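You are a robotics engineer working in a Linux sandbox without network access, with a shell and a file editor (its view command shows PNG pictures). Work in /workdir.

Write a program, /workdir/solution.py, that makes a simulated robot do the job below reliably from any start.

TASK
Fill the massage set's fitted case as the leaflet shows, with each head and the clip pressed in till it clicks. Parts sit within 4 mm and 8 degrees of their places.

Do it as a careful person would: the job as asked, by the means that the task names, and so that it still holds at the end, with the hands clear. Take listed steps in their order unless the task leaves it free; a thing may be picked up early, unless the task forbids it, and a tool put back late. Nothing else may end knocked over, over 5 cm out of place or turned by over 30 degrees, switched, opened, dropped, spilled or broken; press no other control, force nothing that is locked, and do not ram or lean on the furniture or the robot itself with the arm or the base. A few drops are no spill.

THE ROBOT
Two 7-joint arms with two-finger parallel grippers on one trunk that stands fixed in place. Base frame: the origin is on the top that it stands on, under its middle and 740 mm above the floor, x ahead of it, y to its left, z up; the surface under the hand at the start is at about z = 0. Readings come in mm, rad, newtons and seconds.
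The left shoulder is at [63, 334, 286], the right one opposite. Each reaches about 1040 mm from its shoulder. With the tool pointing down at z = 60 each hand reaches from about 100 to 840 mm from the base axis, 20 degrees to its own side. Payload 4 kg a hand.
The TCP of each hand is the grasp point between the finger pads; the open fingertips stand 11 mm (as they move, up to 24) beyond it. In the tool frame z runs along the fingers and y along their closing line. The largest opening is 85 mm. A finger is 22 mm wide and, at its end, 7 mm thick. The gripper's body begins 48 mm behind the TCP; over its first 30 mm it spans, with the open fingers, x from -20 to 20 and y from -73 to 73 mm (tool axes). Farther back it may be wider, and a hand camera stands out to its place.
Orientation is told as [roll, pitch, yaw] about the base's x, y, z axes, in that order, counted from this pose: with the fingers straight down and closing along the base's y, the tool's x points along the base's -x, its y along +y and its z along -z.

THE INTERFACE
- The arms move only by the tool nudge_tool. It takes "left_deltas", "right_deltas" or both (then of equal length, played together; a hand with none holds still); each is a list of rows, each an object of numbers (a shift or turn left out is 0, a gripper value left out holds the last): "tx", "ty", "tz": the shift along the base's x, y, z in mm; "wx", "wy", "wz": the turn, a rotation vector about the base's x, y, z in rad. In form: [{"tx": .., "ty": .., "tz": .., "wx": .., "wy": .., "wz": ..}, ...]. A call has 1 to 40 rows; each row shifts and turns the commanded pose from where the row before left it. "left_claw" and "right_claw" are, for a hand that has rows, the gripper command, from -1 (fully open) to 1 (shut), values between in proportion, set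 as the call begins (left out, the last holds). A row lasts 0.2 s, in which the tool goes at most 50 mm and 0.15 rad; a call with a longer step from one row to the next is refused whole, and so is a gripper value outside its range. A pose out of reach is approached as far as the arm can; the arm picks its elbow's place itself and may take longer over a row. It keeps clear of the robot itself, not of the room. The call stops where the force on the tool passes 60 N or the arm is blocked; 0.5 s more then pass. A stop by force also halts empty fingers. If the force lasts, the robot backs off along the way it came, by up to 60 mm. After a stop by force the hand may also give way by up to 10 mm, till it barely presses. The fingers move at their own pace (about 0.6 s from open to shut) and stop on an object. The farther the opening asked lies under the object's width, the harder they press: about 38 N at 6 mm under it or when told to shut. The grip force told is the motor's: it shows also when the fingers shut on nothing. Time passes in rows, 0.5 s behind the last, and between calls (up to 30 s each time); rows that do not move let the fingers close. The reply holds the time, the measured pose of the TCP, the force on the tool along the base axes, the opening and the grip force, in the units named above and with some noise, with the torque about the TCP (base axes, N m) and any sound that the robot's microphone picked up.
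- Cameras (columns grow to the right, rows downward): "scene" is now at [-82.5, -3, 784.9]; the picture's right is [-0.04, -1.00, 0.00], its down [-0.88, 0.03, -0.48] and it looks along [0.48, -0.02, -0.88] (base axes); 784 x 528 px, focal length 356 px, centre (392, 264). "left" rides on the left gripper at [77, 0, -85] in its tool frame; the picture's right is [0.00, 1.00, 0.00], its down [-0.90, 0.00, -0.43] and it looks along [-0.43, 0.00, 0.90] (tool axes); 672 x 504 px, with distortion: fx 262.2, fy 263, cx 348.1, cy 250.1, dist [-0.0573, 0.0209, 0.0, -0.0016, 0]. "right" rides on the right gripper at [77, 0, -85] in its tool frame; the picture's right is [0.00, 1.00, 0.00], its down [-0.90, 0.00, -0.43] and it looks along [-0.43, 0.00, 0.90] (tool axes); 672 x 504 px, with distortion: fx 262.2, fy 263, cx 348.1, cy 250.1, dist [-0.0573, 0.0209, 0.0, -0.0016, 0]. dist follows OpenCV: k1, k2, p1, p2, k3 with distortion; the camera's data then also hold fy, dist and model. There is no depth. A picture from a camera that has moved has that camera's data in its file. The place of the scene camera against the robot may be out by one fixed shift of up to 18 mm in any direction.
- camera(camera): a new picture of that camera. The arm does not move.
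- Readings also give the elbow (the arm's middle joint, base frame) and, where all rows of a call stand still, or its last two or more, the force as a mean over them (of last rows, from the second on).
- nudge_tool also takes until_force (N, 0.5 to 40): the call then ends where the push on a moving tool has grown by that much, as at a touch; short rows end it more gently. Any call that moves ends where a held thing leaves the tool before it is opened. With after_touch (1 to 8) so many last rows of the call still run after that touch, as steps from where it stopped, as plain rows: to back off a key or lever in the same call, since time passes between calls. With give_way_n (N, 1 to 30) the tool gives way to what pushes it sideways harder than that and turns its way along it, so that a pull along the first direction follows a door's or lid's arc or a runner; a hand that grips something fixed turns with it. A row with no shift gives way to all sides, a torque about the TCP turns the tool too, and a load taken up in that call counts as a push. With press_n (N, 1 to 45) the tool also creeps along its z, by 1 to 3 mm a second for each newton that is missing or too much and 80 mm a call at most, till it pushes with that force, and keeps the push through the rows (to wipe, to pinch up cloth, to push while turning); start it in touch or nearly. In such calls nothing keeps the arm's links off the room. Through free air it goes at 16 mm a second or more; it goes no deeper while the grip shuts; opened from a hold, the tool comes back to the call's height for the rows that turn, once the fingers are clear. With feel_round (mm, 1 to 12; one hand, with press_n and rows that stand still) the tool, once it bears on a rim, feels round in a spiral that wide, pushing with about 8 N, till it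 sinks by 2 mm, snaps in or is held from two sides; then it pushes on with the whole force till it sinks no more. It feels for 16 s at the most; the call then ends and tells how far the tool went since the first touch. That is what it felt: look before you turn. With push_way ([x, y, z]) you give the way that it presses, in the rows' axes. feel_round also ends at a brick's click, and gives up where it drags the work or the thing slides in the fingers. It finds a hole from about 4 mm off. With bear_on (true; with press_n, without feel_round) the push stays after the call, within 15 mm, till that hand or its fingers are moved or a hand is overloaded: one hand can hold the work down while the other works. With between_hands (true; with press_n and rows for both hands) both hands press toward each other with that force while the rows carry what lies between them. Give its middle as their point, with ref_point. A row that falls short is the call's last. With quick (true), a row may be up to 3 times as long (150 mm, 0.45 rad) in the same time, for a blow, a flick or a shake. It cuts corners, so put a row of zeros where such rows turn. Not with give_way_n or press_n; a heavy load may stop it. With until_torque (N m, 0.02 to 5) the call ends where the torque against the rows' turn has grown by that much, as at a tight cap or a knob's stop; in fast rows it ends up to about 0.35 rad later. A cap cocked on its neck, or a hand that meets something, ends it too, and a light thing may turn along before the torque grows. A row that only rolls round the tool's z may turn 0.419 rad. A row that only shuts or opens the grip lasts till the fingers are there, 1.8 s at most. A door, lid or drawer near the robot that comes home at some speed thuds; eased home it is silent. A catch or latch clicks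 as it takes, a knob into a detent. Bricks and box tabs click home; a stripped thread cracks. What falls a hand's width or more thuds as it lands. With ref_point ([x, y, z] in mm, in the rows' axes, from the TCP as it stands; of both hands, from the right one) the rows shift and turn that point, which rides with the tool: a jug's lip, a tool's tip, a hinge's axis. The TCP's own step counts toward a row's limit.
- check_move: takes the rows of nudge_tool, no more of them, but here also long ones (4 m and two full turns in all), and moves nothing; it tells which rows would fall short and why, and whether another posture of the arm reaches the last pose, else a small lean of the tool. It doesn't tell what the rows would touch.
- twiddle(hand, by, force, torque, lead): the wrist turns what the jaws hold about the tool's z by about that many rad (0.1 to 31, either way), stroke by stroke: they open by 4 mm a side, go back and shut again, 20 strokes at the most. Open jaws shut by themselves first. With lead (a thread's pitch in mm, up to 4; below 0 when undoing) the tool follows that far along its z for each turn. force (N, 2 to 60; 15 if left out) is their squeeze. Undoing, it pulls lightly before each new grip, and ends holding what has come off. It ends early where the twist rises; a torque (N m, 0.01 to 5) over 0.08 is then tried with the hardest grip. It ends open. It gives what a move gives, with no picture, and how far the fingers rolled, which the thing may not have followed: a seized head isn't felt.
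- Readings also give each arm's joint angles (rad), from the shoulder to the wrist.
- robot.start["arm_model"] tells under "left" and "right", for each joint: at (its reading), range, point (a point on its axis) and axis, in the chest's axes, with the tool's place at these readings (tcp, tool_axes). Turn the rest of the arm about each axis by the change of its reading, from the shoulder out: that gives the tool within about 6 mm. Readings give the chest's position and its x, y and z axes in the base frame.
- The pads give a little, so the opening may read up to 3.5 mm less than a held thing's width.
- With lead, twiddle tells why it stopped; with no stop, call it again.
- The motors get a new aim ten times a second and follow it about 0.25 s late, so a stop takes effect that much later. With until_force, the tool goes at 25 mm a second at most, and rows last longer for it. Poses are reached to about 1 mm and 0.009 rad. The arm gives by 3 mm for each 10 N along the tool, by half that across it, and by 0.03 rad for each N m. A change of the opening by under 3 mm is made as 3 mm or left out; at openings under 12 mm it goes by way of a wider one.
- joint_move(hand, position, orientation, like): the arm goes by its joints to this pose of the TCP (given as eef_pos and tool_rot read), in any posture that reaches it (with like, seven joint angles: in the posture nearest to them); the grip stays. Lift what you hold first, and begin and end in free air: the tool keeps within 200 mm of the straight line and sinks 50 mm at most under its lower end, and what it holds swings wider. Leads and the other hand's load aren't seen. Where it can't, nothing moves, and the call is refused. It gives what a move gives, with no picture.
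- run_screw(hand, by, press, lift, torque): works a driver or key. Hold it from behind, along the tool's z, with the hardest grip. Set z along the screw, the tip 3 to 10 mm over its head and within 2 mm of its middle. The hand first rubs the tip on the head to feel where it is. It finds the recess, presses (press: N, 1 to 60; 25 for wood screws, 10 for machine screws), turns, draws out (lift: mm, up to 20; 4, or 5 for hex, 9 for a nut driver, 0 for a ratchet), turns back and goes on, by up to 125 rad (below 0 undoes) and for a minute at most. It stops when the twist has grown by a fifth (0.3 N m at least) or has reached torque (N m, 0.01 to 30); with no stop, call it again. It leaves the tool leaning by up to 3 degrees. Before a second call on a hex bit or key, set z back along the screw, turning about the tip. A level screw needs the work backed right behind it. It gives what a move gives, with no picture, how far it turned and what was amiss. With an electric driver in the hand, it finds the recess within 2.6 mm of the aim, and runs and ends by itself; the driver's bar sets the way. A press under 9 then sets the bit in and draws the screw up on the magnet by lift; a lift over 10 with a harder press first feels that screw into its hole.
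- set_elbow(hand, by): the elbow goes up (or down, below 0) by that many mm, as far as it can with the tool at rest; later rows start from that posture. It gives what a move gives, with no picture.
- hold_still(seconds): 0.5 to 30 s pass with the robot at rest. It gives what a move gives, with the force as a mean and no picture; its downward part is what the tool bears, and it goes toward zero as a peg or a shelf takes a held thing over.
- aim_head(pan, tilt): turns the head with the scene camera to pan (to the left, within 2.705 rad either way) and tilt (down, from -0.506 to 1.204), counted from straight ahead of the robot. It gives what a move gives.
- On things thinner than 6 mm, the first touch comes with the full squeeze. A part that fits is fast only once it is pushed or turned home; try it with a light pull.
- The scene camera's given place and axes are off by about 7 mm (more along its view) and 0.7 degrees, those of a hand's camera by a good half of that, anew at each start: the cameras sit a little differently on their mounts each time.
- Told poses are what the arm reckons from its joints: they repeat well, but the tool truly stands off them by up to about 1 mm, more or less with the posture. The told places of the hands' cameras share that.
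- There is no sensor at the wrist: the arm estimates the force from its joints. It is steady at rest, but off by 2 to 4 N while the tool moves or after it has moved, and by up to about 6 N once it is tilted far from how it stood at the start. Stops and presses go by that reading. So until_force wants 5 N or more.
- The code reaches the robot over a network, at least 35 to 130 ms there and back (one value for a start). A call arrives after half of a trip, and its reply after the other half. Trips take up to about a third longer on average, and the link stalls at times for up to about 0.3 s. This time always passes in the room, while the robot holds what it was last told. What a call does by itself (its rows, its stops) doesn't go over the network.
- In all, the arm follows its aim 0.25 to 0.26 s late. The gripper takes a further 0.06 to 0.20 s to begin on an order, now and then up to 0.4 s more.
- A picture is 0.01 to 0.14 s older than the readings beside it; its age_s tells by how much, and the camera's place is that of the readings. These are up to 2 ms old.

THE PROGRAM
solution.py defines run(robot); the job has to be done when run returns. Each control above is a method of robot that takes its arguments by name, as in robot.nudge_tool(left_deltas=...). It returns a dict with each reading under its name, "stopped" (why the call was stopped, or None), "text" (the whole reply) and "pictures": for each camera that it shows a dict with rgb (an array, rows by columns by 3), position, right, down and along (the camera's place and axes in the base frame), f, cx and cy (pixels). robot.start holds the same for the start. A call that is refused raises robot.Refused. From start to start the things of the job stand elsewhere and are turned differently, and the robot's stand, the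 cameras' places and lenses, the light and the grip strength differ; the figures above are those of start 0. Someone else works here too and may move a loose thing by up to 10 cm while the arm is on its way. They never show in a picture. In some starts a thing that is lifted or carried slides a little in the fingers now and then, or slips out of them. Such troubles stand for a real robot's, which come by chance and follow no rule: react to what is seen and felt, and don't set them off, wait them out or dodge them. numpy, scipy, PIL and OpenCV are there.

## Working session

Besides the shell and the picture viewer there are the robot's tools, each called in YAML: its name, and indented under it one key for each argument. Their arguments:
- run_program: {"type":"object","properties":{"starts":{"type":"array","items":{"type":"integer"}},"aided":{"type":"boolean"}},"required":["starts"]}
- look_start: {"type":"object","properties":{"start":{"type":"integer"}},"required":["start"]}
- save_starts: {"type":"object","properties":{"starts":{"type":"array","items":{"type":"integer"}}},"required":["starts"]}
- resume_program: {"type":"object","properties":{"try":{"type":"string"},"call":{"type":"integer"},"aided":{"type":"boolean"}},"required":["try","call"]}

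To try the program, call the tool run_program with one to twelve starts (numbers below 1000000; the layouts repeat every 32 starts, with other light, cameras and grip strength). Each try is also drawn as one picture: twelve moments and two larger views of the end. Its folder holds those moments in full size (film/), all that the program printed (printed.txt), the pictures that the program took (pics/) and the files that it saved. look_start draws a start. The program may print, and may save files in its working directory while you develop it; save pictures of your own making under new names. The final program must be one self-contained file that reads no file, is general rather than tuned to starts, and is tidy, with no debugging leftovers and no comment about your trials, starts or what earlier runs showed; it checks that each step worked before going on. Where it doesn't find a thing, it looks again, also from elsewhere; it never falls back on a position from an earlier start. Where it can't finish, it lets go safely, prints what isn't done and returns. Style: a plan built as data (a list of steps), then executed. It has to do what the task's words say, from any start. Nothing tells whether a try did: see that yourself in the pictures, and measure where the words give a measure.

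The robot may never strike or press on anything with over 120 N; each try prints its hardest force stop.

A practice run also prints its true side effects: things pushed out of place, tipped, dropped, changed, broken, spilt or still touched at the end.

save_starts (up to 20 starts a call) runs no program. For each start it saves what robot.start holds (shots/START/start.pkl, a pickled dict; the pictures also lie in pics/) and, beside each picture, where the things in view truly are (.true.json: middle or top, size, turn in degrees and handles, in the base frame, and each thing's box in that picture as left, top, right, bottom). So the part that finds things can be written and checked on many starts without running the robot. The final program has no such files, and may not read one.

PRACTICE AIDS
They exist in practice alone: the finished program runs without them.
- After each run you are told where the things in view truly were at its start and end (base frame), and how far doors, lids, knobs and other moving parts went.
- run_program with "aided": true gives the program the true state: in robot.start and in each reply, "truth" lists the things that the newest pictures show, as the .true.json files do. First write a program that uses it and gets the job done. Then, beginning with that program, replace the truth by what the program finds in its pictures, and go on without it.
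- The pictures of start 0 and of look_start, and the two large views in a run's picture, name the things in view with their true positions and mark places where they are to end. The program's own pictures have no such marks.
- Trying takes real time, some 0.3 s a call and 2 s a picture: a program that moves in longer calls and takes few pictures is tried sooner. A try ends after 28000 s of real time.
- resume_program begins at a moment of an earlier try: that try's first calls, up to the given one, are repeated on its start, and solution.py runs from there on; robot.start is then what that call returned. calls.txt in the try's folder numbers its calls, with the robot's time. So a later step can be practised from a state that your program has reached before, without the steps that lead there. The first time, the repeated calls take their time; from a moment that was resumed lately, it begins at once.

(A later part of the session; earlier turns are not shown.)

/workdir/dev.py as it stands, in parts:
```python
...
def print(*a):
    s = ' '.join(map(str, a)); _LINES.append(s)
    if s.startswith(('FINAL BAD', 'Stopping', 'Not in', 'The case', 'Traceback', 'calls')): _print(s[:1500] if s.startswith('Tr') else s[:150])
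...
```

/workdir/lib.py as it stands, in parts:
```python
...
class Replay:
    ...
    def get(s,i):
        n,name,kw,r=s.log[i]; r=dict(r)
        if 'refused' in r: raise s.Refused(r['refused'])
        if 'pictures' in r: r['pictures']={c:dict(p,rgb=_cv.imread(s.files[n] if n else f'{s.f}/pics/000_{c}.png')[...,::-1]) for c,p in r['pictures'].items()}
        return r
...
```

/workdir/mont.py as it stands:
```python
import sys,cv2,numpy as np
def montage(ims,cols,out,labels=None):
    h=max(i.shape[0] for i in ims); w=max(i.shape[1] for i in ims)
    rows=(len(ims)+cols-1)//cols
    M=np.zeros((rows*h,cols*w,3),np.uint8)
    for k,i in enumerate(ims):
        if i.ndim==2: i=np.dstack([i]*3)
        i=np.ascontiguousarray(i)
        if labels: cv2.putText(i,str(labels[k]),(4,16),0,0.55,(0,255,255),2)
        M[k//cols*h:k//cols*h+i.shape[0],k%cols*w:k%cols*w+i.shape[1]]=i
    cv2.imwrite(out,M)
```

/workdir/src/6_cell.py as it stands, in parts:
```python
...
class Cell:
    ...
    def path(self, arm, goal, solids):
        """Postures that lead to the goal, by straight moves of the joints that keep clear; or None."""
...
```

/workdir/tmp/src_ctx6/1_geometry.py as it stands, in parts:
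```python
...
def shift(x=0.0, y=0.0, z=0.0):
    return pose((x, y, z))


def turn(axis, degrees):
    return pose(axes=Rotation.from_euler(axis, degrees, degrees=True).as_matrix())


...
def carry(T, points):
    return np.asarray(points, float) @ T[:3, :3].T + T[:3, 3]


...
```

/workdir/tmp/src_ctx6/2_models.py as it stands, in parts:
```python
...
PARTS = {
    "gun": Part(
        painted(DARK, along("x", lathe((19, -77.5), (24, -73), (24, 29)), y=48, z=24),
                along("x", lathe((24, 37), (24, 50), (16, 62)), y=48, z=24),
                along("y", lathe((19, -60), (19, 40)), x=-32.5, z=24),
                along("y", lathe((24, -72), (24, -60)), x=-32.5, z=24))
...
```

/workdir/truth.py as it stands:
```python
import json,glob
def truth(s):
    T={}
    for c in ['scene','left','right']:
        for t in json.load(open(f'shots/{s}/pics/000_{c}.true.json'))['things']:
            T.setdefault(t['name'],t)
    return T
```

run_program:
  starts: [22,23,24,25,26]
  aided: false

```text
start 22: the program ran to its end; ended at 903 s after 487 calls; force stops 0; side effects: none; picture: runs/030_start22/film.png
truly, at the start (base frame, mm): fitted case middle [303.0, 125.0, 15.0], turned 77.0 degrees; display massage gun middle [231.0, 500.0, 24.0], turned -97.0 degrees; battery pack middle [583.0, 559.0, 18.0], turned 2.0 degrees; charger middle [180.0, -243.0, 32.0], turned -2.0 degrees; oil bottle middle [346.0, -133.0, 38.0], turned 25.0 degrees; ball head middle [661.0, -273.0, 16.0], turned -93.0 degrees; flat head middle [332.0, -255.0, 15.0], turned -74.0 degrees; bullet head middle [237.0, -318.0, 12.0], turned 67.0 degrees; fork head middle [435.0, -178.0, 10.0], turned -1.0 degrees; cushion head middle [468.0, -381.0, 18.0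], turned 106.0 degrees; wedge head middle [82.0, -61.0, 11.0], turned -80.0 degrees; dome head middle [507.0, -118.0, 14.0], turned -89.0 degrees; holding clip middle [511.0, 439.0, 10.0], turned 163.0 degrees; bulb cage middle [365.0, -425.0, 38.0], turned -90.0 degrees; leaflet middle [629.0, 151.0, 133.0], turned -93.0 degrees; pink shade middle [265.0, -425.0, 9.0], turned -90.0 degrees
truly, at the end (base frame, mm): fitted case middle [303.0, 126.0, 15.0], turned 77.0 degrees; display massage gun middle [313.0, 40.0, 36.0], turned 76.0 degrees; battery pack middle [359.0, 154.0, 30.0], turned -104.0 degrees; charger middle [408.0, 231.0, 44.0], turned 76.0 degrees; oil bottle middle [335.0, 247.0, 50.0], turned 99.0 degrees; ball head middle [188.0, -5.0, 45.0], turned 78.0 degrees; flat head middle [200.0, 45.0, 38.0], turned 167.0 degrees; bullet head middle [211.0, 95.0, 46.0], turned 167.0 degrees; fork head middle [223.0, 145.0, 45.0], turned 78.0 degrees; cushion head middle [235.0, 194.0, 41.0], turned 166.0 degrees; wedge head middle [246.0, 244.0, 45.0], turned 77.0 degrees; dome head middle [258.0, 293.0, 38.0], turned 168.0 degrees; holding clip middle [321.0, 6.0, 39.0], turned 77.0 degrees; leaflet middle [629.0, 151.0, 133.0], turned -93.0 degrees
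The case is filled.

start 23: the program ran to its end; ended at 1090 s after 586 calls; force stops 0; side effects: none; picture: runs/030_start23/film.png
truly, at the start (base frame, mm): fitted case middle [375.0, 95.0, 15.0], turned -91.0 degrees; display massage gun middle [309.0, 512.0, 24.0], turned 40.0 degrees; battery pack middle [540.0, 384.0, 18.0], turned 65.0 degrees; charger middle [394.0, -344.0, 32.0], turned 130.0 degrees; oil bottle middle [261.0, -397.0, 38.0], turned 12.0 degrees; ball head middle [522.0, -354.0, 16.0], turned -47.0 degrees; flat head middle [201.0, -83.0, 15.0], turned -42.0 degrees; bullet head middle [427.0, -207.0, 12.0], turned 164.0 degrees; fork head middle [546.0, -214.0, 10.0], turned 145.0 degrees; cushion head middle [312.0, -180.0, 18.0], turned -54.0 degrees; wedge head middle [238.0, -162.0, 11.0], turned 159.0 degrees; dome head middle [238.0, -287.0, 14.0], turned 32.0 degrees; holding clip middle [181.0, 299.0, 10.0], turned 13.0 degrees; leaflet middle [617.0, 75.0, 133.0], turned -92.0 degrees; bulb cage middle [365.0, -475.0, 38.0], turned -90.0 degrees; pink shade middle [265.0, -475.0, 9.0], turned -90.0 degrees
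truly, at the end (base frame, mm): fitted case middle [375.0, 95.0, 15.0], turned -91.0 degrees; display massage gun middle [347.0, 175.0, 36.0], turned -92.0 degrees; battery pack middle [326.0, 54.0, 30.0], turned -91.0 degrees; charger middle [294.0, -29.0, 44.0], turned -90.0 degrees; oil bottle middle [369.0, -29.0, 50.0], turned 120.0 degrees; ball head middle [460.0, 247.0, 45.0], turned 136.0 degrees; flat head middle [459.0, 196.0, 38.0], turned 178.0 degrees; bullet head middle [458.0, 145.0, 46.0], turned -174.0 degrees; fork head middle [457.0, 93.0, 45.0], turned 89.0 degrees; cushion head middle [456.0, 42.0, 41.0], turned -176.0 degrees; wedge head middle [455.0, -9.0, 45.0], turned 89.0 degrees; dome head middle [454.0, -59.0, 38.0], turned -177.0 degrees; holding clip middle [332.0, 208.0, 39.0], turned 89.0 degrees; bulb cage middle [365.0, -475.0, 38.0], turned -90.0 degrees; bulb cage middle [365.0, -565.0, 38.0], turned -90.0 degrees; leaflet middle [617.0, 75.0, 133.0], turned -92.0 degrees
battery: the battery is not where it was
battery: the battery stands 3 mm too high
battery: the battery stands 15 mm too high
battery: the left hand was stopped: stopped in row 4 (left hand): the held thing left the tool; the commanded pose is now the measured one
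battery: the battery slipped out over its pocket
battery: the battery stands 15 mm too high
The case is filled.

start 24: the program ran to its end; ended at 843 s after 453 calls; force stops 0; side effects: none; picture: runs/030_start24/film.png
truly, at the start (base frame, mm): fitted case middle [378.0, -11.0, 15.0], turned -96.0 degrees; display massage gun middle [312.0, 412.0, 24.0], turned -173.0 degrees; battery pack middle [565.0, 392.0, 18.0], turned -41.0 degrees; charger middle [133.0, -258.0, 32.0], turned 99.0 degrees; oil bottle middle [415.0, -372.0, 38.0], turned -27.0 degrees; ball head middle [185.0, -417.0, 16.0], turned -159.0 degrees; flat head middle [565.0, -393.0, 15.0], turned -155.0 degrees; bullet head middle [478.0, -392.0, 12.0], turned -105.0 degrees; fork head middle [303.0, -270.0, 10.0], turned 159.0 degrees; cushion head middle [441.0, -497.0, 18.0], turned -166.0 degrees; wedge head middle [288.0, -376.0, 11.0], turned -130.0 degrees; dome head middle [116.0, -178.0, 14.0], turned 178.0 degrees; holding clip middle [148.0, -76.0, 10.0], turned -135.0 degrees; leaflet middle [645.0, -81.0, 133.0], turned -90.0 degrees; bulb cage middle [365.0, -575.0, 38.0], turned -90.0 degrees; bulb cage middle [365.0, -665.0, 38.0], turned -90.0 degrees
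truly, at the end (base frame, mm): fitted case middle [378.0, -11.0, 15.0], turned -96.0 degrees; display massage gun middle [359.0, 72.0, 36.0], turned -96.0 degrees; battery pack middle [323.0, -48.0, 30.0], turned -96.0 degrees; charger middle [288.0, -126.0, 44.0], turned 84.0 degrees; oil bottle middle [361.0, -134.0, 50.0], turned -27.0 degrees; ball head middle [475.0, 132.0, 45.0], turned 174.0 degrees; flat head middle [470.0, 82.0, 38.0], turned 165.0 degrees; bullet head middle [465.0, 31.0, 46.0], turned 173.0 degrees; fork head middle [459.0, -20.0, 45.0], turned 85.0 degrees; cushion head middle [454.0, -70.0, 41.0], turned 174.0 degrees; wedge head middle [449.0, -121.0, 45.0], turned 84.0 degrees; dome head middle [444.0, -172.0, 38.0], turned 173.0 degrees; holding clip middle [344.0, 105.0, 39.0], turned 84.0 degrees; leaflet middle [645.0, -81.0, 133.0], turned -90.0 degrees
The case is filled.

start 25: the program ran to its end; ended at 1032 s after 523 calls; force stops 0; side effects: none; picture: runs/030_start25/film.png
truly, at the start (base frame, mm): fitted case middle [387.0, 164.0, 15.0], turned -94.0 degrees; display massage gun middle [181.0, 489.0, 24.0], turned 89.0 degrees; battery pack middle [648.0, 492.0, 18.0], turned 137.0 degrees; charger middle [459.0, -77.0, 32.0], turned -162.0 degrees; oil bottle middle [320.0, -148.0, 38.0], turned -180.0 degrees; ball head middle [362.0, -240.0, 16.0], turned 96.0 degrees; flat head middle [161.0, -314.0, 15.0], turned -147.0 degrees; bullet head middle [248.0, -121.0, 12.0], turned -148.0 degrees; fork head middle [579.0, -267.0, 10.0], turned 117.0 degrees; cushion head middle [614.0, -109.0, 18.0], turned -75.0 degrees; wedge head middle [460.0, -341.0, 11.0], turned 159.0 degrees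; dome head middle [483.0, -186.0, 14.0], turned 167.0 degrees; holding clip middle [457.0, 458.0, 10.0], turned 95.0 degrees; leaflet middle [636.0, 170.0, 133.0], turned -90.0 degrees; bulb cage middle [365.0, -375.0, 38.0], turned -90.0 degrees; pink shade middle [265.0, -375.0, 9.0], turned -90.0 degrees
truly, at the end (base frame, mm): fitted case middle [387.0, 164.0, 15.0], turned -94.0 degrees; display massage gun middle [364.0, 245.0, 36.0], turned -93.0 degrees; battery pack middle [334.0, 127.0, 30.0], turned 86.0 degrees; charger middle [300.0, 45.0, 44.0], turned -94.0 degrees; oil bottle middle [372.0, 40.0, 50.0], turned 162.0 degrees; ball head middle [479.0, 311.0, 45.0], turned -96.0 degrees; flat head middle [475.0, 260.0, 38.0], turned -169.0 degrees; bullet head middle [472.0, 210.0, 46.0], turned -176.0 degrees; fork head middle [468.0, 158.0, 45.0], turned 86.0 degrees; cushion head middle [465.0, 108.0, 41.0], turned 80.0 degrees; wedge head middle [462.0, 57.0, 45.0], turned 87.0 degrees; dome head middle [458.0, 6.0, 38.0], turned 169.0 degrees; holding clip middle [349.0, 279.0, 39.0], turned 86.0 degrees; bulb cage middle [365.0, -375.0, 38.0], turned -90.0 degrees; leaflet middle [636.0, 170.0, 133.0], turned -90.0 degrees; bulb cage middle [365.0, -465.0, 38.0], turned -90.0 degrees
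cushion: the cushion is not where it was
cushion: the right hand was stopped: stopped in row 3 (right hand): the held thing left the tool; the commanded pose is now the measured one
cushion: the cushion slipped out of the fingers
The case is filled.

start 26: the program ran to its end; ended at 880 s after 474 calls; force stops 0; side effects: none; picture: runs/030_start26/film.png
truly, at the start (base frame, mm): fitted case middle [347.0, 10.0, 15.0], turned -92.0 degrees; display massage gun middle [575.0, 297.0, 24.0], turned 92.0 degrees; battery pack middle [435.0, 354.0, 18.0], turned 6.0 degrees; charger middle [544.0, -290.0, 32.0], turned -25.0 degrees; oil bottle middle [385.0, -314.0, 38.0], turned 99.0 degrees; ball head middle [207.0, -468.0, 16.0], turned -116.0 degrees; flat head middle [479.0, -443.0, 15.0], turned -20.0 degrees; bullet head middle [315.0, -494.0, 12.0], turned -172.0 degrees; fork head middle [364.0, -412.0, 10.0], turned -8.0 degrees; cushion head middle [456.0, -560.0, 18.0], turned -68.0 degrees; wedge head middle [173.0, 15.0, 11.0], turned 111.0 degrees; dome head middle [334.0, -315.0, 14.0], turned -86.0 degrees; holding clip middle [337.0, 327.0, 10.0], turned 144.0 degrees; bulb cage middle [365.0, -575.0, 38.0], turned -90.0 degrees; bulb cage middle [365.0, -665.0, 38.0], turned -90.0 degrees; bulb cage middle [465.0, -720.0, 38.0], turned -90.0 degrees
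truly, at the end (base frame, mm): fitted case middle [346.0, 10.0, 15.0], turned -92.0 degrees; display massage gun middle [321.0, 92.0, 36.0], turned -93.0 degrees; battery pack middle [295.0, -30.0, 30.0], turned -92.0 degrees; charger middle [264.0, -114.0, 44.0], turned 88.0 degrees; oil bottle middle [337.0, -114.0, 50.0], turned 98.0 degrees; ball head middle [433.0, 160.0, 45.0], turned -89.0 degrees; flat head middle [431.0, 109.0, 38.0], turned -177.0 degrees; bullet head middle [430.0, 57.0, 46.0], turned 178.0 degrees; fork head middle [429.0, 7.0, 45.0], turned 89.0 degrees; cushion head middle [427.0, -44.0, 41.0], turned 179.0 degrees; wedge head middle [425.0, -95.0, 45.0], turned 88.0 degrees; dome head middle [424.0, -146.0, 38.0], turned -170.0 degrees; holding clip middle [305.0, 123.0, 39.0], turned 88.0 degrees; bulb cage middle [365.0, -575.0, 38.0], turned -90.0 degrees; leaflet middle [643.0, -19.0, 133.0], turned -89.0 degrees
The case is filled.
```

```bash
cd /workdir && ls runs/030_start23 runs/030_start23/film; cat runs/030_start23/printed.txt; cat > tmp/verify.py <<'E'
# verify.py < pasted "truly, at the end" lines
import sys,re; sys.path.insert(0,'/workdir')
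from lib import *
KEY=dict(gun='display massage gun',battery='battery pack',charger='charger',bottle='oil bottle',clip='holding clip')
for line in sys.stdin:
    if 'fitted case' not in line: continue
    tag=line.split()[0]; T={m[0].strip():(np.array(eval(m[1])),float(m[2])) for m in re.findall(r'([a-z ]+?) middle (\[[^\]]*\]), turned (-?[0-9.]+)',line)}
    c,cy=T['fitted case']; C=shift(*c[:2])@turn('z',cy); out=[]; worst=[0,0]
    for n,p in PARTS.items():
        t,y=T[KEY.get(n,n+' head')]; place=shift(y=1)@p.place if n=='gun' else p.place
        e=np.linalg.norm(carry(C@place,p.middle)-t); per={0:0,1:360,2:180}[p.turns]
        a=per and abs((y-cy+per/2)%per-per/2); out.append(f'{n} {e:.1f}/{a:.0f}'); worst=np.maximum(worst,[e,a])
    print(tag,'worst',worst.round(1),' '.join(out))
E
python tmp/verify.py <<'E'
22 fitted case middle [303.0, 126.0, 15.0], turned 77.0 degrees; display massage gun middle [313.0, 40.0, 36.0], turned 76.0 degrees; battery pack middle [359.0, 154.0, 30.0], turned -104.0 degrees; charger middle [408.0, 231.0, 44.0], turned 76.0 degrees; oil bottle middle [335.0, 247.0, 50.0], turned 99.0 degrees; ball head middle [188.0, -5.0, 45.0], turned 78.0 degrees; flat head middle [200.0, 45.0, 38.0], turned 167.0 degrees; bullet head middle [211.0, 95.0, 46.0], turned 167.0 degrees; fork head middle [223.0, 145.0, 45.0], turned 78.0 degrees; cushion head middle [235.0, 194.0, 41.0], turned 166.0 degrees; wedge head middle [246.0, 244.0, 45.0], turned 77.0 degrees; dome head middle [258.0, 293.0, 38.0], turned 168.0 degrees; holding clip middle [321.0, 6.0, 39.0], turned 77.0 degrees
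23 fitted case middle [375.0, 95.0, 15.0], turned -91.0 degrees; display massage gun middle [347.0, 175.0, 36.0], turned -92.0 degrees; battery pack middle [326.0, 54.0, 30.0], turned -91.0 degrees; charger middle [294.0, -29.0, 44.0], turned -90.0 degrees; oil bottle middle [369.0, -29.0, 50.0], turned 120.0 degrees; ball head middle [460.0, 247.0, 45.0], turned 136.0 degrees; flat head middle [459.0, 196.0, 38.0], turned 178.0 degrees; bullet head middle [458.0, 145.0, 46.0], turned -174.0 degrees; fork head middle [457.0, 93.0, 45.0], turned 89.0 degrees; cushion head middle [456.0, 42.0, 41.0], turned -176.0 degrees; wedge head middle [455.0, -9.0, 45.0], turned 89.0 degrees; dome head middle [454.0, -59.0, 38.0], turned -177.0 degrees; holding clip middle [332.0, 208.0, 39.0], turned 89.0 degrees
24 fitted case middle [378.0, -11.0, 15.0], turned -96.0 degrees; display massage gun middle [359.0, 72.0, 36.0], turned -96.0 degrees; battery pack middle [323.0, -48.0, 30.0], turned -96.0 degrees; charger middle [288.0, -126.0, 44.0], turned 84.0 degrees; oil bottle middle [361.0, -134.0, 50.0], turned -27.0 degrees; ball head middle [475.0, 132.0, 45.0], turned 174.0 degrees; flat head middle [470.0, 82.0, 38.0], turned 165.0 degrees; bullet head middle [465.0, 31.0, 46.0], turned 173.0 degrees; fork head middle [459.0, -20.0, 45.0], turned 85.0 degrees; cushion head middle [454.0, -70.0, 41.0], turned 174.0 degrees; wedge head middle [449.0, -121.0, 45.0], turned 84.0 degrees; dome head middle [444.0, -172.0, 38.0], turned 173.0 degrees; holding clip middle [344.0, 105.0, 39.0], turned 84.0 degrees
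25 fitted case middle [387.0, 164.0, 15.0], turned -94.0 degrees; display massage gun middle [364.0, 245.0, 36.0], turned -93.0 degrees; battery pack middle [334.0, 127.0, 30.0], turned 86.0 degrees; charger middle [300.0, 45.0, 44.0], turned -94.0 degrees; oil bottle middle [372.0, 40.0, 50.0], turned 162.0 degrees; ball head middle [479.0, 311.0, 45.0], turned -96.0 degrees; flat head middle [475.0, 260.0, 38.0], turned -169.0 degrees; bullet head middle [472.0, 210.0, 46.0], turned -176.0 degrees; fork head middle [468.0, 158.0, 45.0], turned 86.0 degrees; cushion head middle [465.0, 108.0, 41.0], turned 80.0 degrees; wedge head middle [462.0, 57.0, 45.0], turned 87.0 degrees; dome head middle [458.0, 6.0, 38.0], turned 169.0 degrees; holding clip middle [349.0, 279.0, 39.0], turned 86.0 degrees
26 fitted case middle [346.0, 10.0, 15.0], turned -92.0 degrees; display massage gun middle [321.0, 92.0, 36.0], turned -93.0 degrees; battery pack middle [295.0, -30.0, 30.0], turned -92.0 degrees; charger middle [264.0, -114.0, 44.0], turned 88.0 degrees; oil bottle middle [337.0, -114.0, 50.0], turned 98.0 degrees; ball head middle [433.0, 160.0, 45.0], turned -89.0 degrees; flat head middle [431.0, 109.0, 38.0], turned -177.0 degrees; bullet head middle [430.0, 57.0, 46.0], turned 178.0 degrees; fork head middle [429.0, 7.0, 45.0], turned 89.0 degrees; cushion head middle [427.0, -44.0, 41.0], turned 179.0 degrees; wedge head middle [425.0, -95.0, 45.0], turned 88.0 degrees; dome head middle [424.0, -146.0, 38.0], turned -170.0 degrees; holding clip middle [305.0, 123.0, 39.0], turned 88.0 degrees
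E
```

```text
runs/030_start23:
calls.txt
film
film.png
pics
printed.txt
solution.py

runs/030_start23/film:
00_0s.png
01_35s.png
02_80s.png
03_134s.png
04_196s.png
05_274s.png
06_386s.png
07_535s.png
08_739s.png
09_806s.png
10_944s.png
11_1090s.png
battery: the battery is not where it was
battery: the battery stands 3 mm too high
battery: the battery stands 15 mm too high
battery: the left hand was stopped: stopped in row 4 (left hand): the held thing left the tool; the commanded pose is now the measured one
battery: the battery slipped out over its pocket
battery: the battery stands 15 mm too high
The case is filled.
22 worst [2.3 1. ] gun 2.3/1 clip 0.9/0 ball 0.8/0 flat 0.2/0 bullet 0.7/0 fork 0.6/1 cushion 0.4/0 wedge 0.2/0 dome 0.9/0 battery 1.4/1 charger 1.2/1 bottle 1.2/0
23 worst [2.7 1. ] gun 2.7/1 clip 0.1/0 ball 0.6/0 flat 0.5/0 bullet 0.5/0 fork 0.6/0 cushion 0.6/0 wedge 0.6/0 dome 0.7/0 battery 1.2/0 charger 0.9/1 bottle 1.6/0
24 worst [2.4 1. ] gun 0.6/0 clip 1.0/0 ball 0.8/0 flat 0.2/0 bullet 0.2/0 fork 0.7/1 cushion 0.4/0 wedge 0.1/0 dome 0.7/0 battery 2.4/0 charger 1.3/0 bottle 1.4/0
25 worst [2.2 1. ] gun 2.2/1 clip 0.9/0 ball 0.5/0 flat 0.9/0 bullet 0.9/0 fork 0.8/0 cushion 0.6/0 wedge 0.6/1 dome 0.6/0 battery 1.4/0 charger 0.5/0 bottle 1.4/0
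26 worst [1.8 1. ] gun 0.9/1 clip 0.6/0 ball 0.3/0 flat 0.5/0 bullet 1.1/0 fork 1.1/1 cushion 0.8/0 wedge 0.6/0 dome 1.5/0 battery 1.1/0 charger 1.8/0 bottle 1.0/0
```

View /workdir/runs/030_start23/film.png

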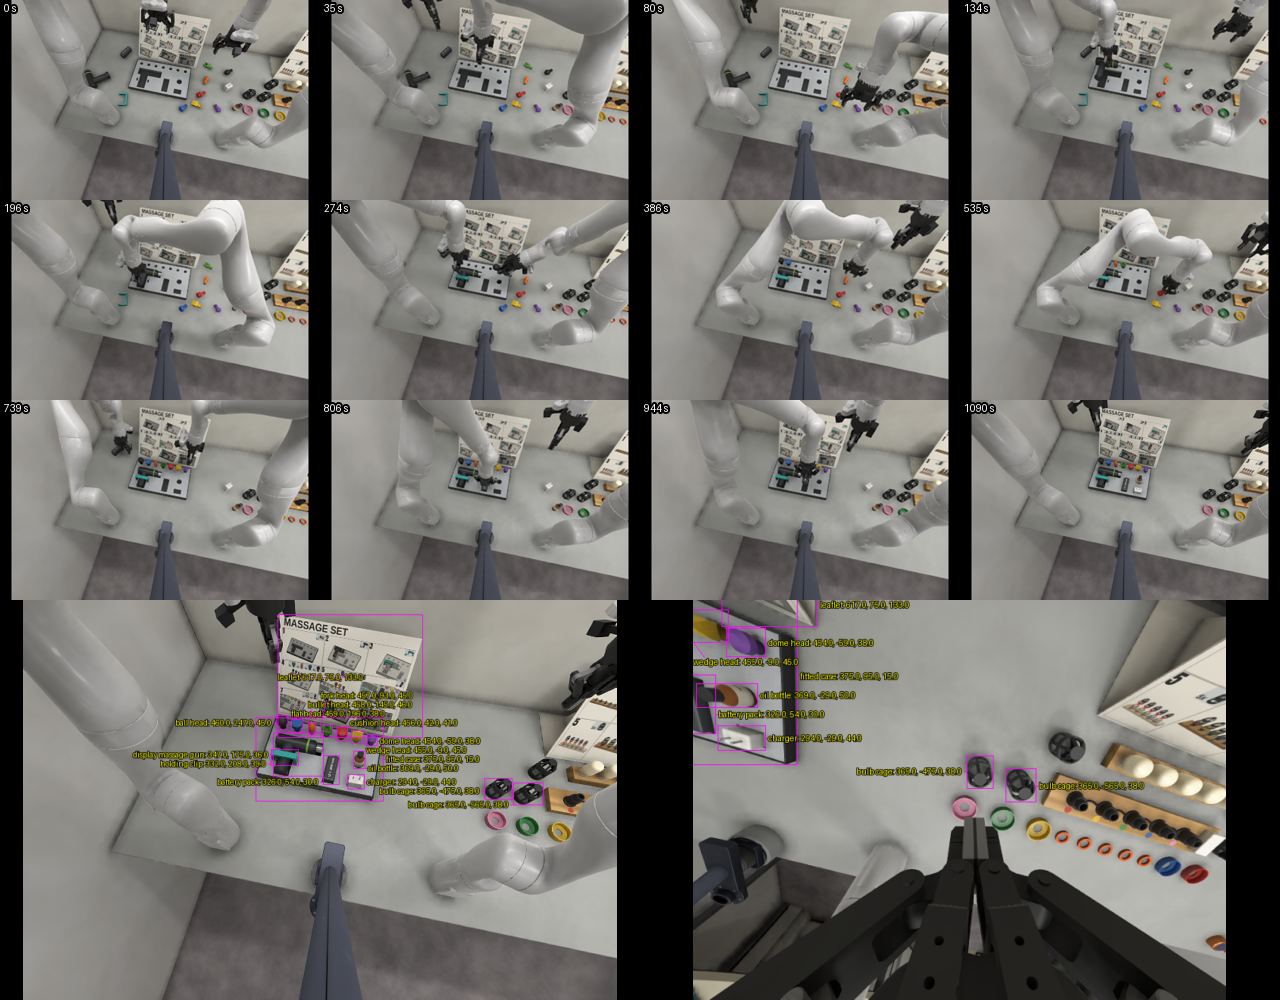

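```bash
cd /workdir && awk '$2>730 && $2<990' runs/030_start23/calls.txt | awk '{printf "%s:%s:%s ", $1,$2,substr($4,1,5)}'; echo; ls runs/030_start23/pics/*.png | sed 's/.*\///' | sort -n | tail -52 | tr '\n' ' '; cat mont.py; cat runs/030_start23/pics/$(ls runs/030_start23/pics | grep json | sort -n | tail -1)
```

```text
391:734.0:joint 392:734.1:camer 393:734.2:check 394:738.7:nudge 395:738.8:camer 396:740.2:nudge 397:741.3:nudge 398:743.4:hold_ 399:743.4:camer 400:743.5:camer 401:743.6:camer 402:745.7:joint 403:745.7:camer 404:751.1:joint 405:751.2:camer 406:761.0:joint 407:761.1:camer 408:761.1:camer 409:768.5:joint 410:768.6:camer 411:768.7:check 412:773.3:nudge 413:773.3:camer 414:775.5:nudge 415:776.9:nudge 416:778.0:nudge 417:780.4:joint 418:783.8:joint 419:787.0:joint 420:787.0:camer 421:787.1:check 422:787.9:nudge 423:791.0:nudge 424:791.1:camer 425:791.9:nudge 426:793.7:nudge 427:806.2:nudge 428:807.9:nudge 429:809.1:nudge 430:810.2:nudge 431:811.0:nudge 432:812.9:nudge 433:816.0:joint 434:818.6:joint 435:818.7:check 436:821.5:nudge 437:823.3:nudge 438:824.0:nudge 439:825.0:nudge 440:825.9:nudge 441:827.8:nudge 442:831.5:joint 443:834.1:joint 444:834.1:check 445:838.7:nudge 446:840.6:nudge 447:842.1:nudge 448:843.3:nudge 449:844.1:joint 450:844.1:camer 451:844.3:check 452:845.0:nudge 453:848.2:nudge 454:848.2:camer 455:849.0:nudge 456:851.3:nudge 457:868.4:nudge 458:870.2:nudge 459:871.3:nudge 460:872.5:nudge 461:875.0:joint 462:878.6:joint 463:878.7:check 464:881.6:nudge 465:882.6:nudge 466:883.5:nudge 467:884.7:joint 468:884.7:check 469:887.2:nudge 470:889.0:nudge 471:889.8:nudge 472:890.7:nudge 473:891.5:nudge 474:893.5:nudge 475:896.0:joint 476:898.5:joint 477:898.5:check 478:903.0:nudge 479:905.0:nudge 480:906.5:nudge 481:907.6:nudge 482:908.6:nudge 483:911.2:joint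 484:913.7:joint 485:913.8:check 486:916.7:nudge 487:917.6:nudge 488:918.8:nudge 489:920.0:joint 490:920.0:check 491:922.4:nudge 492:924.4:nudge 493:925.2:nudge 494:926.1:nudge 495:926.9:nudge 496:928.9:nudge 497:931.4:joint 498:933.9:joint 499:933.9:check 500:938.5:nudge 501:940.4:nudge 502:941.7:nudge 503:942.9:nudge 504:943.8:joint 505:943.8:camer 506:945.7:joint 507:947.0:joint 508:947.0:camer 509:947.2:check 510:947.9:nudge 511:951.1:nudge 512:951.1:camer 513:951.9:nudge 514:953.5:nudge 515:959.7:nudge 516:961.4:nudge 517:962.5:nudge 518:963.7:nudge 519:965.9:joint 520:968.5:joint 521:968.5:check 522:971.5:nudge 523:972.5:nudge 524:973.4:nudge 525:974.6:joint 526:974.6:check 527:977.6:nudge 528:978.6:nudge 529:979.5:nudge 530:981.6:nudge 531:986.8:joint 532:986.8:camer 533:987.0:check 
310_left.png 313_left.png 321_right.png 322_left.png 330_right.png 331_left.png 335_right.png 339_right.png 341_right.png 343_right.png 355_left.png 358_left.png 366_right.png 367_left.png 376_right.png 377_left.png 380_right.png 384_right.png 397_left.png 400_left.png 407_right.png 408_left.png 417_right.png 418_left.png 421_right.png 425_right.png 436_left.png 440_left.png 444_scene.png 445_left.png 446_right.png 448_left.png 450_left.png 452_left.png 453_scene.png 455_left.png 458_left.png 465_left.png 469_left.png 496_left.png 500_left.png 554_left.png 557_left.png 561_left.png 581_right.png 584_right.png 590_right.png 594_right.png 613_left.png 616_left.png 621_left.png 625_left.png import sys,cv2,numpy as np
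def montage(ims,cols,out,labels=None):
    h=max(i.shape[0] for i in ims); w=max(i.shape[1] for i in ims)
    rows=(len(ims)+cols-1)//cols
    M=np.zeros((rows*h,cols*w,3),np.uint8)
    for k,i in enumerate(ims):
        if i.ndim==2: i=np.dstack([i]*3)
        i=np.ascontiguousarray(i)
        if labels: cv2.putText(i,str(labels[k]),(4,16),0,0.55,(0,255,255),2)
        M[k//cols*h:k//cols*h+i.shape[0],k%cols*w:k%cols*w+i.shape[1]]=i
    cv2.imwrite(out,M)
{"position": [412.0, 14.3, 177.0], "right": [0.6937, -0.7202, 0.0045], "down": [-0.6904, -0.6631, 0.289], "along": [-0.2052, -0.2036, -0.9573], "f": 262.2, "cx": 348.1, "cy": 250.1, "fy": 263.0, "dist": [-0.0573, 0.0209, 0.0, -0.0016, 0], "model": "radial", "age_s": 0.037}
```

```bash
cd /workdir && python -c "
from mont import *
fs='458 465 469 496 500 554 557 561 581'.split()
import glob
ims=[cv2.imread(glob.glob(f'runs/030_start23/pics/{f}_*.png')[0]) for f in fs]
montage([cv2.resize(i,None,fx=0.8,fy=0.8) for i in ims],3,'tmp/a.png',fs)"
```

```text
(no output)
```

View /workdir/tmp/a.png

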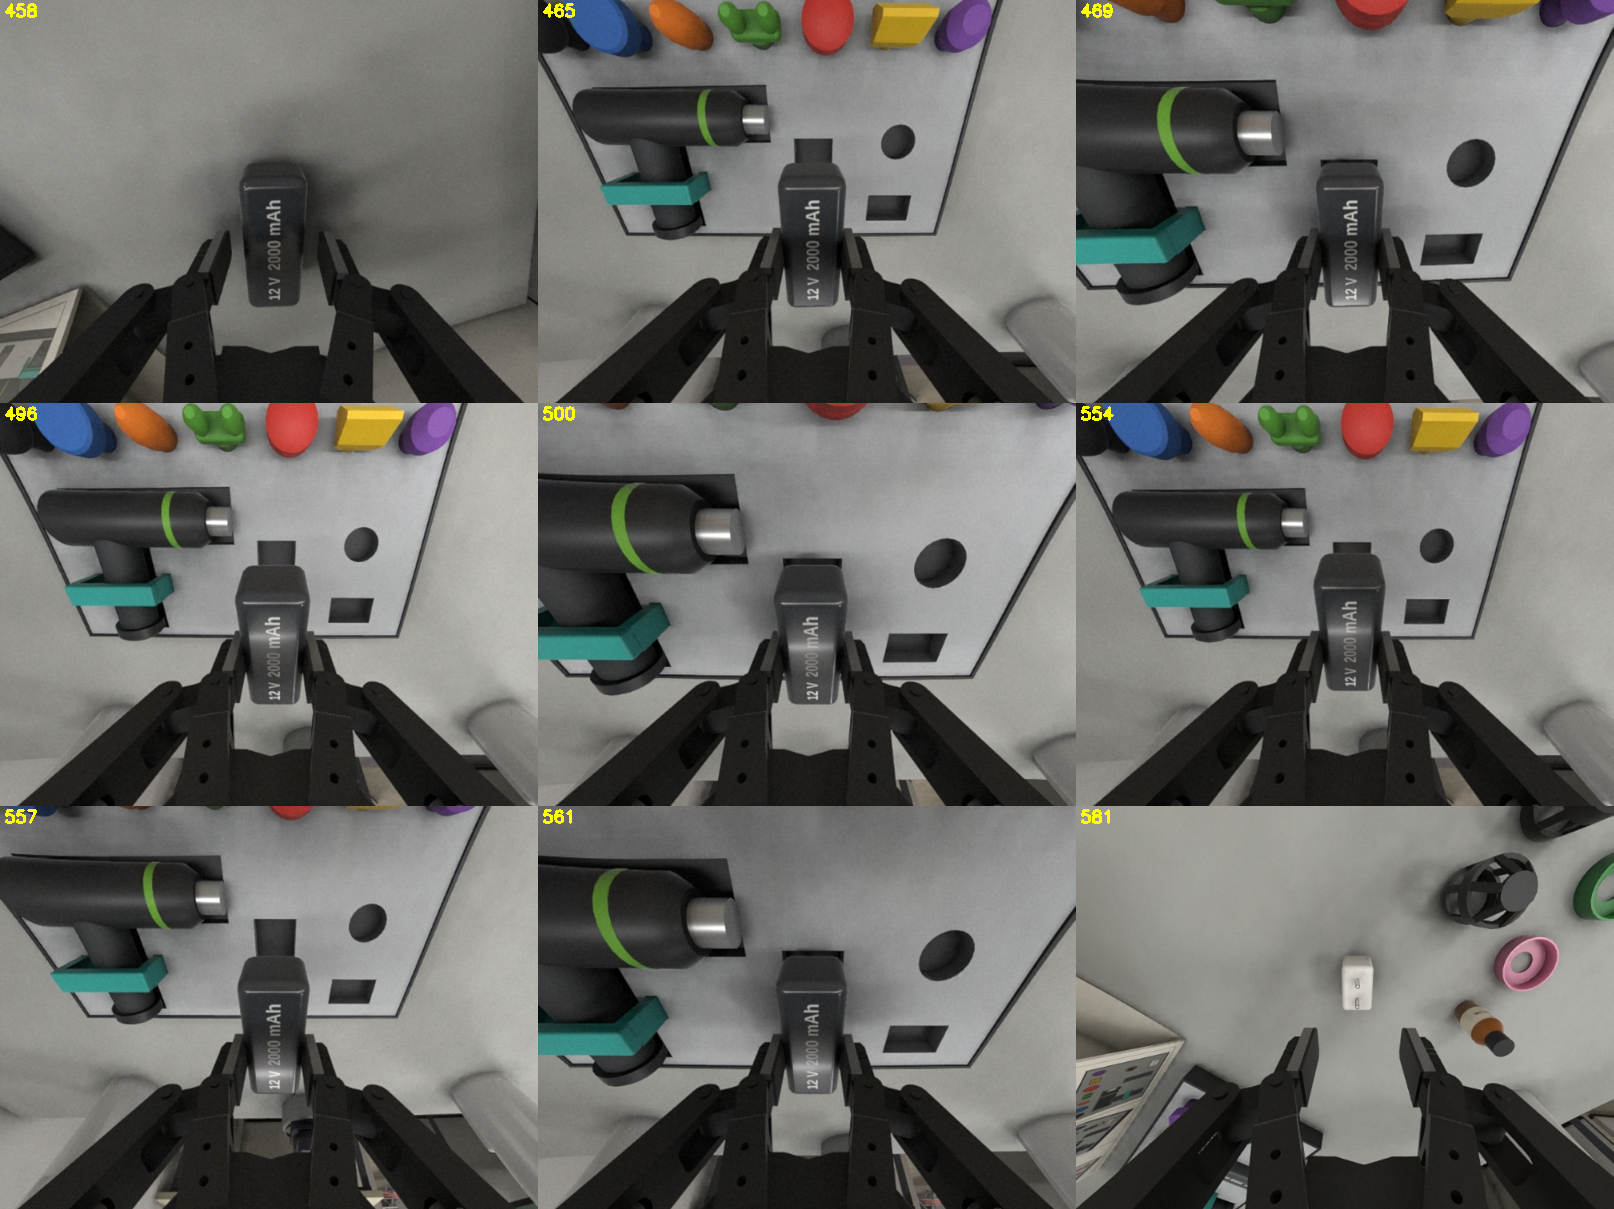

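```bash
cd /workdir && for r in 020 021 022 023 024 026 027 028; do python brief.py $r 2>/dev/null | grep -E "^0|battery\[" ; done | cut -c1-220
```

```text
020_start19 stock []
020_start32 stock []
   battery[389: L0 <the battery is not where it was> FIND[397 found [ 1.4  1.1 -2.8] tilt0 z0.0 L7 L0 b22.9 round[0.2,1.3,-10.9] Lt h0.2 Lt h0.2
020_start45 stock []
020_start47 stock []
020_start48 stock []
020_start50 stock []
021_start35 stock []
021_start37 stock []
021_start38 stock []
   battery[361: <the battery can't be taken from where it seems to lie> FIND[361 found [ 2.1 -2.3 -1.3] tilt0 z0.0 <there is no way on for the battery.> <battery, charger, bottle.>
021_start39 stock []
021_start43 stock []
021_start52 stock []
022_start33 stock []
022_start34 stock []
022_start36 stock []
022_start38 stock []
022_start40 stock []
022_start41 stock []
023_start40 stock []
   battery[790: <FORCED RAKE battery [52. 19.  0.]> Lt <the battery has been pushed out of its corner> FIND[797 found [ 2.1  2.1 -0.6] tilt0 z0.0 L13 L7 b25.2 round[-0.2,-1.0,-11.8] Rt h-0.6 Rt h-0.4
023_start42 stock []
   battery[623: <FORCED RAKE battery [42. 35.  0.]> Lt <the battery has been pushed out of its corner> FIND[630 found [ 0.8 -0.  -1. ] tilt0 z0.0 L8 L1 b27.2 round[0.3,-0.4,-15.3] Rt h-0.2 Rt h-0.3
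023_start44 stock []
   battery[639: <FORCED RAKE battery [52. 19.  0.]> Lt <the battery has been pushed out of its corner> FIND[646 found [ 1.3 -0.2 -0.1] tilt0 z0.0 L2 L0 b13.0 Rt h0.1 Rt h-0.2
024_start46 stock []
024_start49 stock []
024_start51 stock []
024_start53 stock []
024_start66 stock []
024_start72 stock []
026_start64 stock []
026_start68 stock []
026_start69 stock [('gun', '5')]
026_start71 stock []
026_start73 stock []
026_start74 stock []
   battery[377: L0 L0 b27.1 round[-1.5,3.0,-6.0] Rt h1.8 Rt h14.0 p18 <the battery stands 14 mm too high> R0 R0 R8 b12.2 round[0.2,-2.4,-0.2] Rt h-0.7 Rt h-0.5
027_start76 stock []
027_start77 stock []
027_start78 stock []
027_start79 stock []
027_start80 stock []
027_start81 stock []
028_start77 stock []
028_start82 stock []
028_start83 stock []
   battery[370: L0 L0 b26.6 round[-0.4,-0.3,-2.1] <the battery stays on the rim> L0 b11.8 Rt h-0.1 Rt h-0.2
028_start84 stock []
028_start85 stock []
```

```bash
cd /workdir && for f in 026_start74 028_start83 023_start42 023_start40 020_start32; do echo == $f; awk '/===== battery/,/SEAT battery/' runs/$f/dbg.txt | cut -c1-230 | grep -v "park"; done
```

```text
== 026_start74
[377 734s] ===== battery
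[377 734s] stroke left battery at [441. 310.  43.] lean 0 w 35 cost 0.9
[381 742s]  refit (1.00 n148 0.5/0.0) [-0.5  0.1 -0.5]
[384 746s]  refit (0.91 n136 1.1/0.1) [-0.5  1.2 -0.5]
[387 751s] stroke left battery at [276. 102.  55.] lean 0 w 35 cost 0.6
[389 755s]  load 1 (0.66 n59 0.0/0.0) (0.98 n88 1.2/0.4) [-1.2  0.2 -0.3  0.4 -0.1  0.1] err [-0.1  2.1  0.5] tilt 1/0 gap 34.7
[395 762s]  feel {'force': 10, 'step': 3} miss [-0.61 -0.2  27.51] F [ 0.4 -0.6 -3. ] gap 34.7 True bottom 27.1
   TEXT 396 nudge_tool ['the left tool went since the first touch: [-1.5, 3.0, -6.0]', 'stopped in row 2 (left hand): it sank and bears again, or is held from two sides; the commanded pose is now the measured one']
[399 774s] stroke right battery at [274. 135.  71.] lean 0 w 0 cost 0.4
[404 786s]  feel {} miss [-0.63  0.06 16.8 ] F [0.  0.1 1.7] gap 0.0 True None
[406 788s] stroke right battery at [279.  69.  71.] lean 0 w 0 cost 0.1
[409 792s]  feel {} miss [ 0.23 -0.37 29.  ] F [-0.3 -0.4  2. ] gap 0.0 True None
[410 794s]  feel {'force': 18, 'step': 2} miss [ 2.42  3.6  27.9 ] F [-0.2 -2.   1.5] gap 0.0 True None
battery: the battery stands 14 mm too high
[413 797s] stroke right battery at [277. 102.  63.] lean 0 w 35 cost 1.0
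[415 804s]  refit  [1.5 1.8 1. ]
[417 809s]  refit  [1.5 1.8 1. ]
[420 814s] stroke right battery at [277. 102.  55.] lean 0 w 35 cost 0.1
[422 814s]  load 1 (0.18 n13 0.0/0.0) (0.74 n53 4.7/8.0) [-0.1  0.5  0.5 -0.1 -8.   0.3] err [ 0.3 -0.2 -0.1] tilt 8/11 gap 34.7
[422 814s] stroke right battery at [276. 100.  56.] lean 8 w 35 cost 0.1
[424 816s]  load 1 (0.73 n40 0.0/0.0) (1.00 n54 1.0/1.5) [-0.1  0.2  0.3  0.4 -1.4 -0.3] err [ 0.5 -0.9 -0.7] tilt 1/3 gap 34.7
[430 824s]  feel {'force': 10, 'step': 3} miss [ 0.36  0.   12.62] F [-0.1 -0.8  1.1] gap 34.7 True bottom 12.2
   TEXT 431 nudge_tool ['the right tool went since the first touch: [0.2, -2.4, -0.2]']
[435 847s] stroke right battery at [274. 135.  71.] lean 0 w 0 cost 0.4
[439 857s]  feel {} miss [-0.13  0.06 14.3 ] F [-0.5 -0.2  1.8] gap 0.0 True None
[441 859s] stroke right battery at [279.  69.  71.] lean 0 w 0 cost 0.1
[444 864s]  feel {} miss [ 0.53 -0.17 14.5 ] F [ 0.9 -0.5  1.8] gap 0.0 True None
[446 866s]  SEAT battery
== 028_start83
[370 676s] ===== battery
[370 676s] stroke left battery at [543. 554.  42.] lean 0 w 35 cost 0.5
[373 681s]  refit (0.87 n131 2.0/0.5) [-0.3 -0.8 -0.8]
[376 686s]  refit (0.83 n125 1.2/0.0) [-0.7 -1.9 -0.8]
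[379 690s] stroke left battery at [344. 125.  55.] lean 0 w 35 cost 0.3
[382 696s]  load 1 (0.75 n68 0.0/0.0) (0.96 n87 0.8/0.3) [-0.5  0.4 -0.2  0.  -0.3 -0. ] err [-1.4 -0.8  0. ] tilt 1/0 gap 34.8
[388 703s]  feel {'force': 10, 'step': 3} miss [-0.09 -0.03 27.2 ] F [-0.4 -0.2 -3.1] gap 34.8 True bottom 26.6
   TEXT 389 nudge_tool ['the left tool went since the first touch: [-0.4, -0.3, -2.1]']
battery: the battery stays on the rim
[392 723s] stroke left battery at [345. 125.  55.] lean 0 w 35 cost 1.0
[394 733s]  load 1 (0.53 n39 0.0/0.0) (0.93 n67 0.5/2.7) [-1.2 -0.2 -0.3 -0.3  2.7 -0.3] err [ 1.7  0.4 -0.1] tilt 3/3 gap 34.8
[400 741s]  feel {'force': 10, 'step': 3} miss [ 0.22 -0.24 12.82] F [ 0.2 -0.3 -0.6] gap 34.8 True bottom 11.8
[403 745s] stroke right battery at [311. 124.  71.] lean 0 w 0 cost 0.2
[408 755s]  feel {} miss [-0.2  -0.75 14.9 ] F [ 0.6 -0.8  2. ] gap 0.0 True None
[410 757s] stroke right battery at [377. 127.  71.] lean 0 w 0 cost 0.0
[413 762s]  feel {} miss [ 0.2  -0.17 14.8 ] F [-1.1 -0.8  1.5] gap 0.0 True None
[415 764s]  SEAT battery
== 023_start42
[623 1263s] ===== battery
FORCED RAKE battery [42. 35.  0.]
[623 1263s] stroke left battery at [395. 265.  30.] lean 20 w 0 cost 1.9
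battery: the battery has been pushed out of its corner
[630 1280s] FIND AGAIN battery
[641 1296s]  found [ 0.8 -0.  -1. ] {'name': 'battery pack', 'centre': [467.0, 317.0, 18.0], 'size': [35.0, 92.0, 35.0], 'yaw': 3.0, 'tilt': 0, 'foot_top_z': [0.0, 35.0]}
[641 1296s] stroke left battery at [464. 317.  42.] lean 8 w 35 cost 1.3
[644 1306s]  refit (0.90 n132 0.9/0.3) [ 1.1  0.8 -1.1]
[647 1311s]  refit (0.79 n119 0.6/0.1) [ 0.8  1.3 -1.1]
[650 1316s] stroke left battery at [276. 103.  54.] lean 1 w 35 cost 0.6
[652 1318s]  load 1 (0.42 n40 0.0/0.0) (0.97 n93 2.5/5.5) [-1.6 -1.  -0.3 -5.5  0.6  0. ] err [-0.2  1.9  0.1] tilt 6/8 gap 36.7
[658 1326s]  feel {'force': 10, 'step': 3} miss [ 0.11  0.01 26.02] F [1.4 2.2 1.7] gap 36.4 True bottom 27.2
   TEXT 659 nudge_tool ['the left tool went since the first touch: [0.3, -0.4, -15.3]', 'stopped in row 2 (left hand): it sank and bears again, or is held from two sides; the commanded pose is now the measured one']
[662 1333s] stroke right battery at [275. 135.  71.] lean 0 w 0 cost 0.4
[667 1346s]  feel {} miss [ 0.07 -0.5  14.8 ] F [-1.9  1.1  1.2] gap 0.0 True None
[669 1348s] stroke right battery at [279.  69.  71.] lean 0 w 0 cost 0.1
[672 1352s]  feel {} miss [ 0.17 -0.03 14.7 ] F [-1.  -0.9  3. ] gap 0.0 True None
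[674 1354s]  SEAT battery
== 023_start40
[790 1656s] ===== battery
FORCED RAKE battery [52. 19.  0.]
[790 1656s] stroke left battery at [368. 565.  30.] lean 20 w 0 cost 1.7
battery: the battery has been pushed out of its corner
[797 1674s] FIND AGAIN battery
[819 1712s]  found [ 2.1  2.1 -0.6] {'name': 'battery pack', 'centre': [446.0, 603.0, 18.0], 'size': [35.0, 92.0, 35.0], 'yaw': 34.0, 'tilt': 0, 'foot_top_z': [0.0, 35.0]}
[819 1712s] stroke left battery at [443. 604.  42.] lean 13 w 35 cost 1.9
[822 1724s]  refit (0.97 n137 2.1/0.1) [ 0.2  3.1 -0.7]
[825 1729s]  refit (0.85 n128 1.4/0.0) [-1.   3.7 -0.8]
[828 1734s] stroke left battery at [277. 166.  56.] lean 7 w 35 cost 0.7
[830 1738s]  load 1 (0.21 n13 0.0/0.0) (0.89 n56 1.5/1.3) [-0.4  0.7 -0.1 -1.2 -0.2  0.3] err [ 2.3 -1.  -0.7] tilt 1/10 gap 37.1
[836 1745s]  feel {'force': 10, 'step': 3} miss [ 0.41 -0.09 25.55] F [ 0.7 -0.6 -0.1] gap 37.1 True bottom 25.2
   TEXT 837 nudge_tool ['the left tool went since the first touch: [-0.2, -1.0, -11.8]', 'stopped in row 2 (left hand): it sank and bears again, or is held from two sides; the commanded pose is now the measured one']
[840 1755s] stroke right battery at [241. 167.  71.] lean 0 w 0 cost 0.4
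[845 1767s]  feel {} miss [-0.26 -0.   14.4 ] F [1.5 3.1 1.6] gap 0.0 True None
[847 1769s] stroke right battery at [307. 166.  71.] lean 0 w 0 cost 0.0
[850 1773s]  feel {} miss [ 0.15  0.04 14.6 ] F [1.9 5.6 3.2] gap 0.0 True None
[852 1775s]  SEAT battery
== 020_start32
[389 754s] ===== battery
[389 754s] stroke left battery at [429. 350.  43.] lean 0 w 35 cost 1.3
[392 762s]  refit (0.80 n118 1.0/0.5) [-0.3  0.3 -0.7]
battery: the battery is not where it was
[397 769s] FIND AGAIN battery
[407 782s]  found [ 1.4  1.1 -2.8] {'name': 'battery pack', 'centre': [483.0, 282.0, 18.0], 'size': [35.0, 92.0, 35.0], 'yaw': 61.0, 'tilt': 0, 'foot_top_z': [0.0, 35.0]}
[407 782s] stroke left battery at [483. 281.  40.] lean 7 w 35 cost 0.7
[411 798s]  refit (0.84 n124 1.6/0.2) [-0.1  1.5 -2.8]
[414 803s]  refit (0.72 n108 0.7/0.1) [-0.8  1.5 -2.8]
[417 807s] stroke left battery at [ 294. -194.   54.] lean 0 w 35 cost 0.3
[420 814s]  load 1 (0.36 n26 0.0/0.0) (0.93 n69 3.4/5.2) [-1.4  0.1 -0.7 -5.2  0.3  0.3] err [-1.1  2.  -2. ] tilt 5/7 gap 36.9
[426 821s]  feel {'force': 10, 'step': 3} miss [-0.2   0.57 21.42] F [-1.5  0.7 -1.1] gap 35.1 True bottom 22.9
   TEXT 427 nudge_tool ['the left tool went since the first touch: [0.2, 1.3, -10.9]', 'stopped in row 2 (left hand): it sank and bears again, or is held from two sides; the commanded pose is now the measured one']
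[430 841s] stroke left battery at [ 294. -227.   71.] lean 0 w 0 cost 0.5
[434 851s]  feel {} miss [-0.04 -0.02 15.2 ] F [-1.2  1.   1.3] gap 0.0 True None
[436 853s] stroke left battery at [ 294. -161.   71.] lean 0 w 0 cost 0.1
[439 858s]  feel {} miss [-0.09  0.28 15.2 ] F [-1.4  0.9  2.6] gap 0.0 True None
[441 860s]  SEAT battery
```

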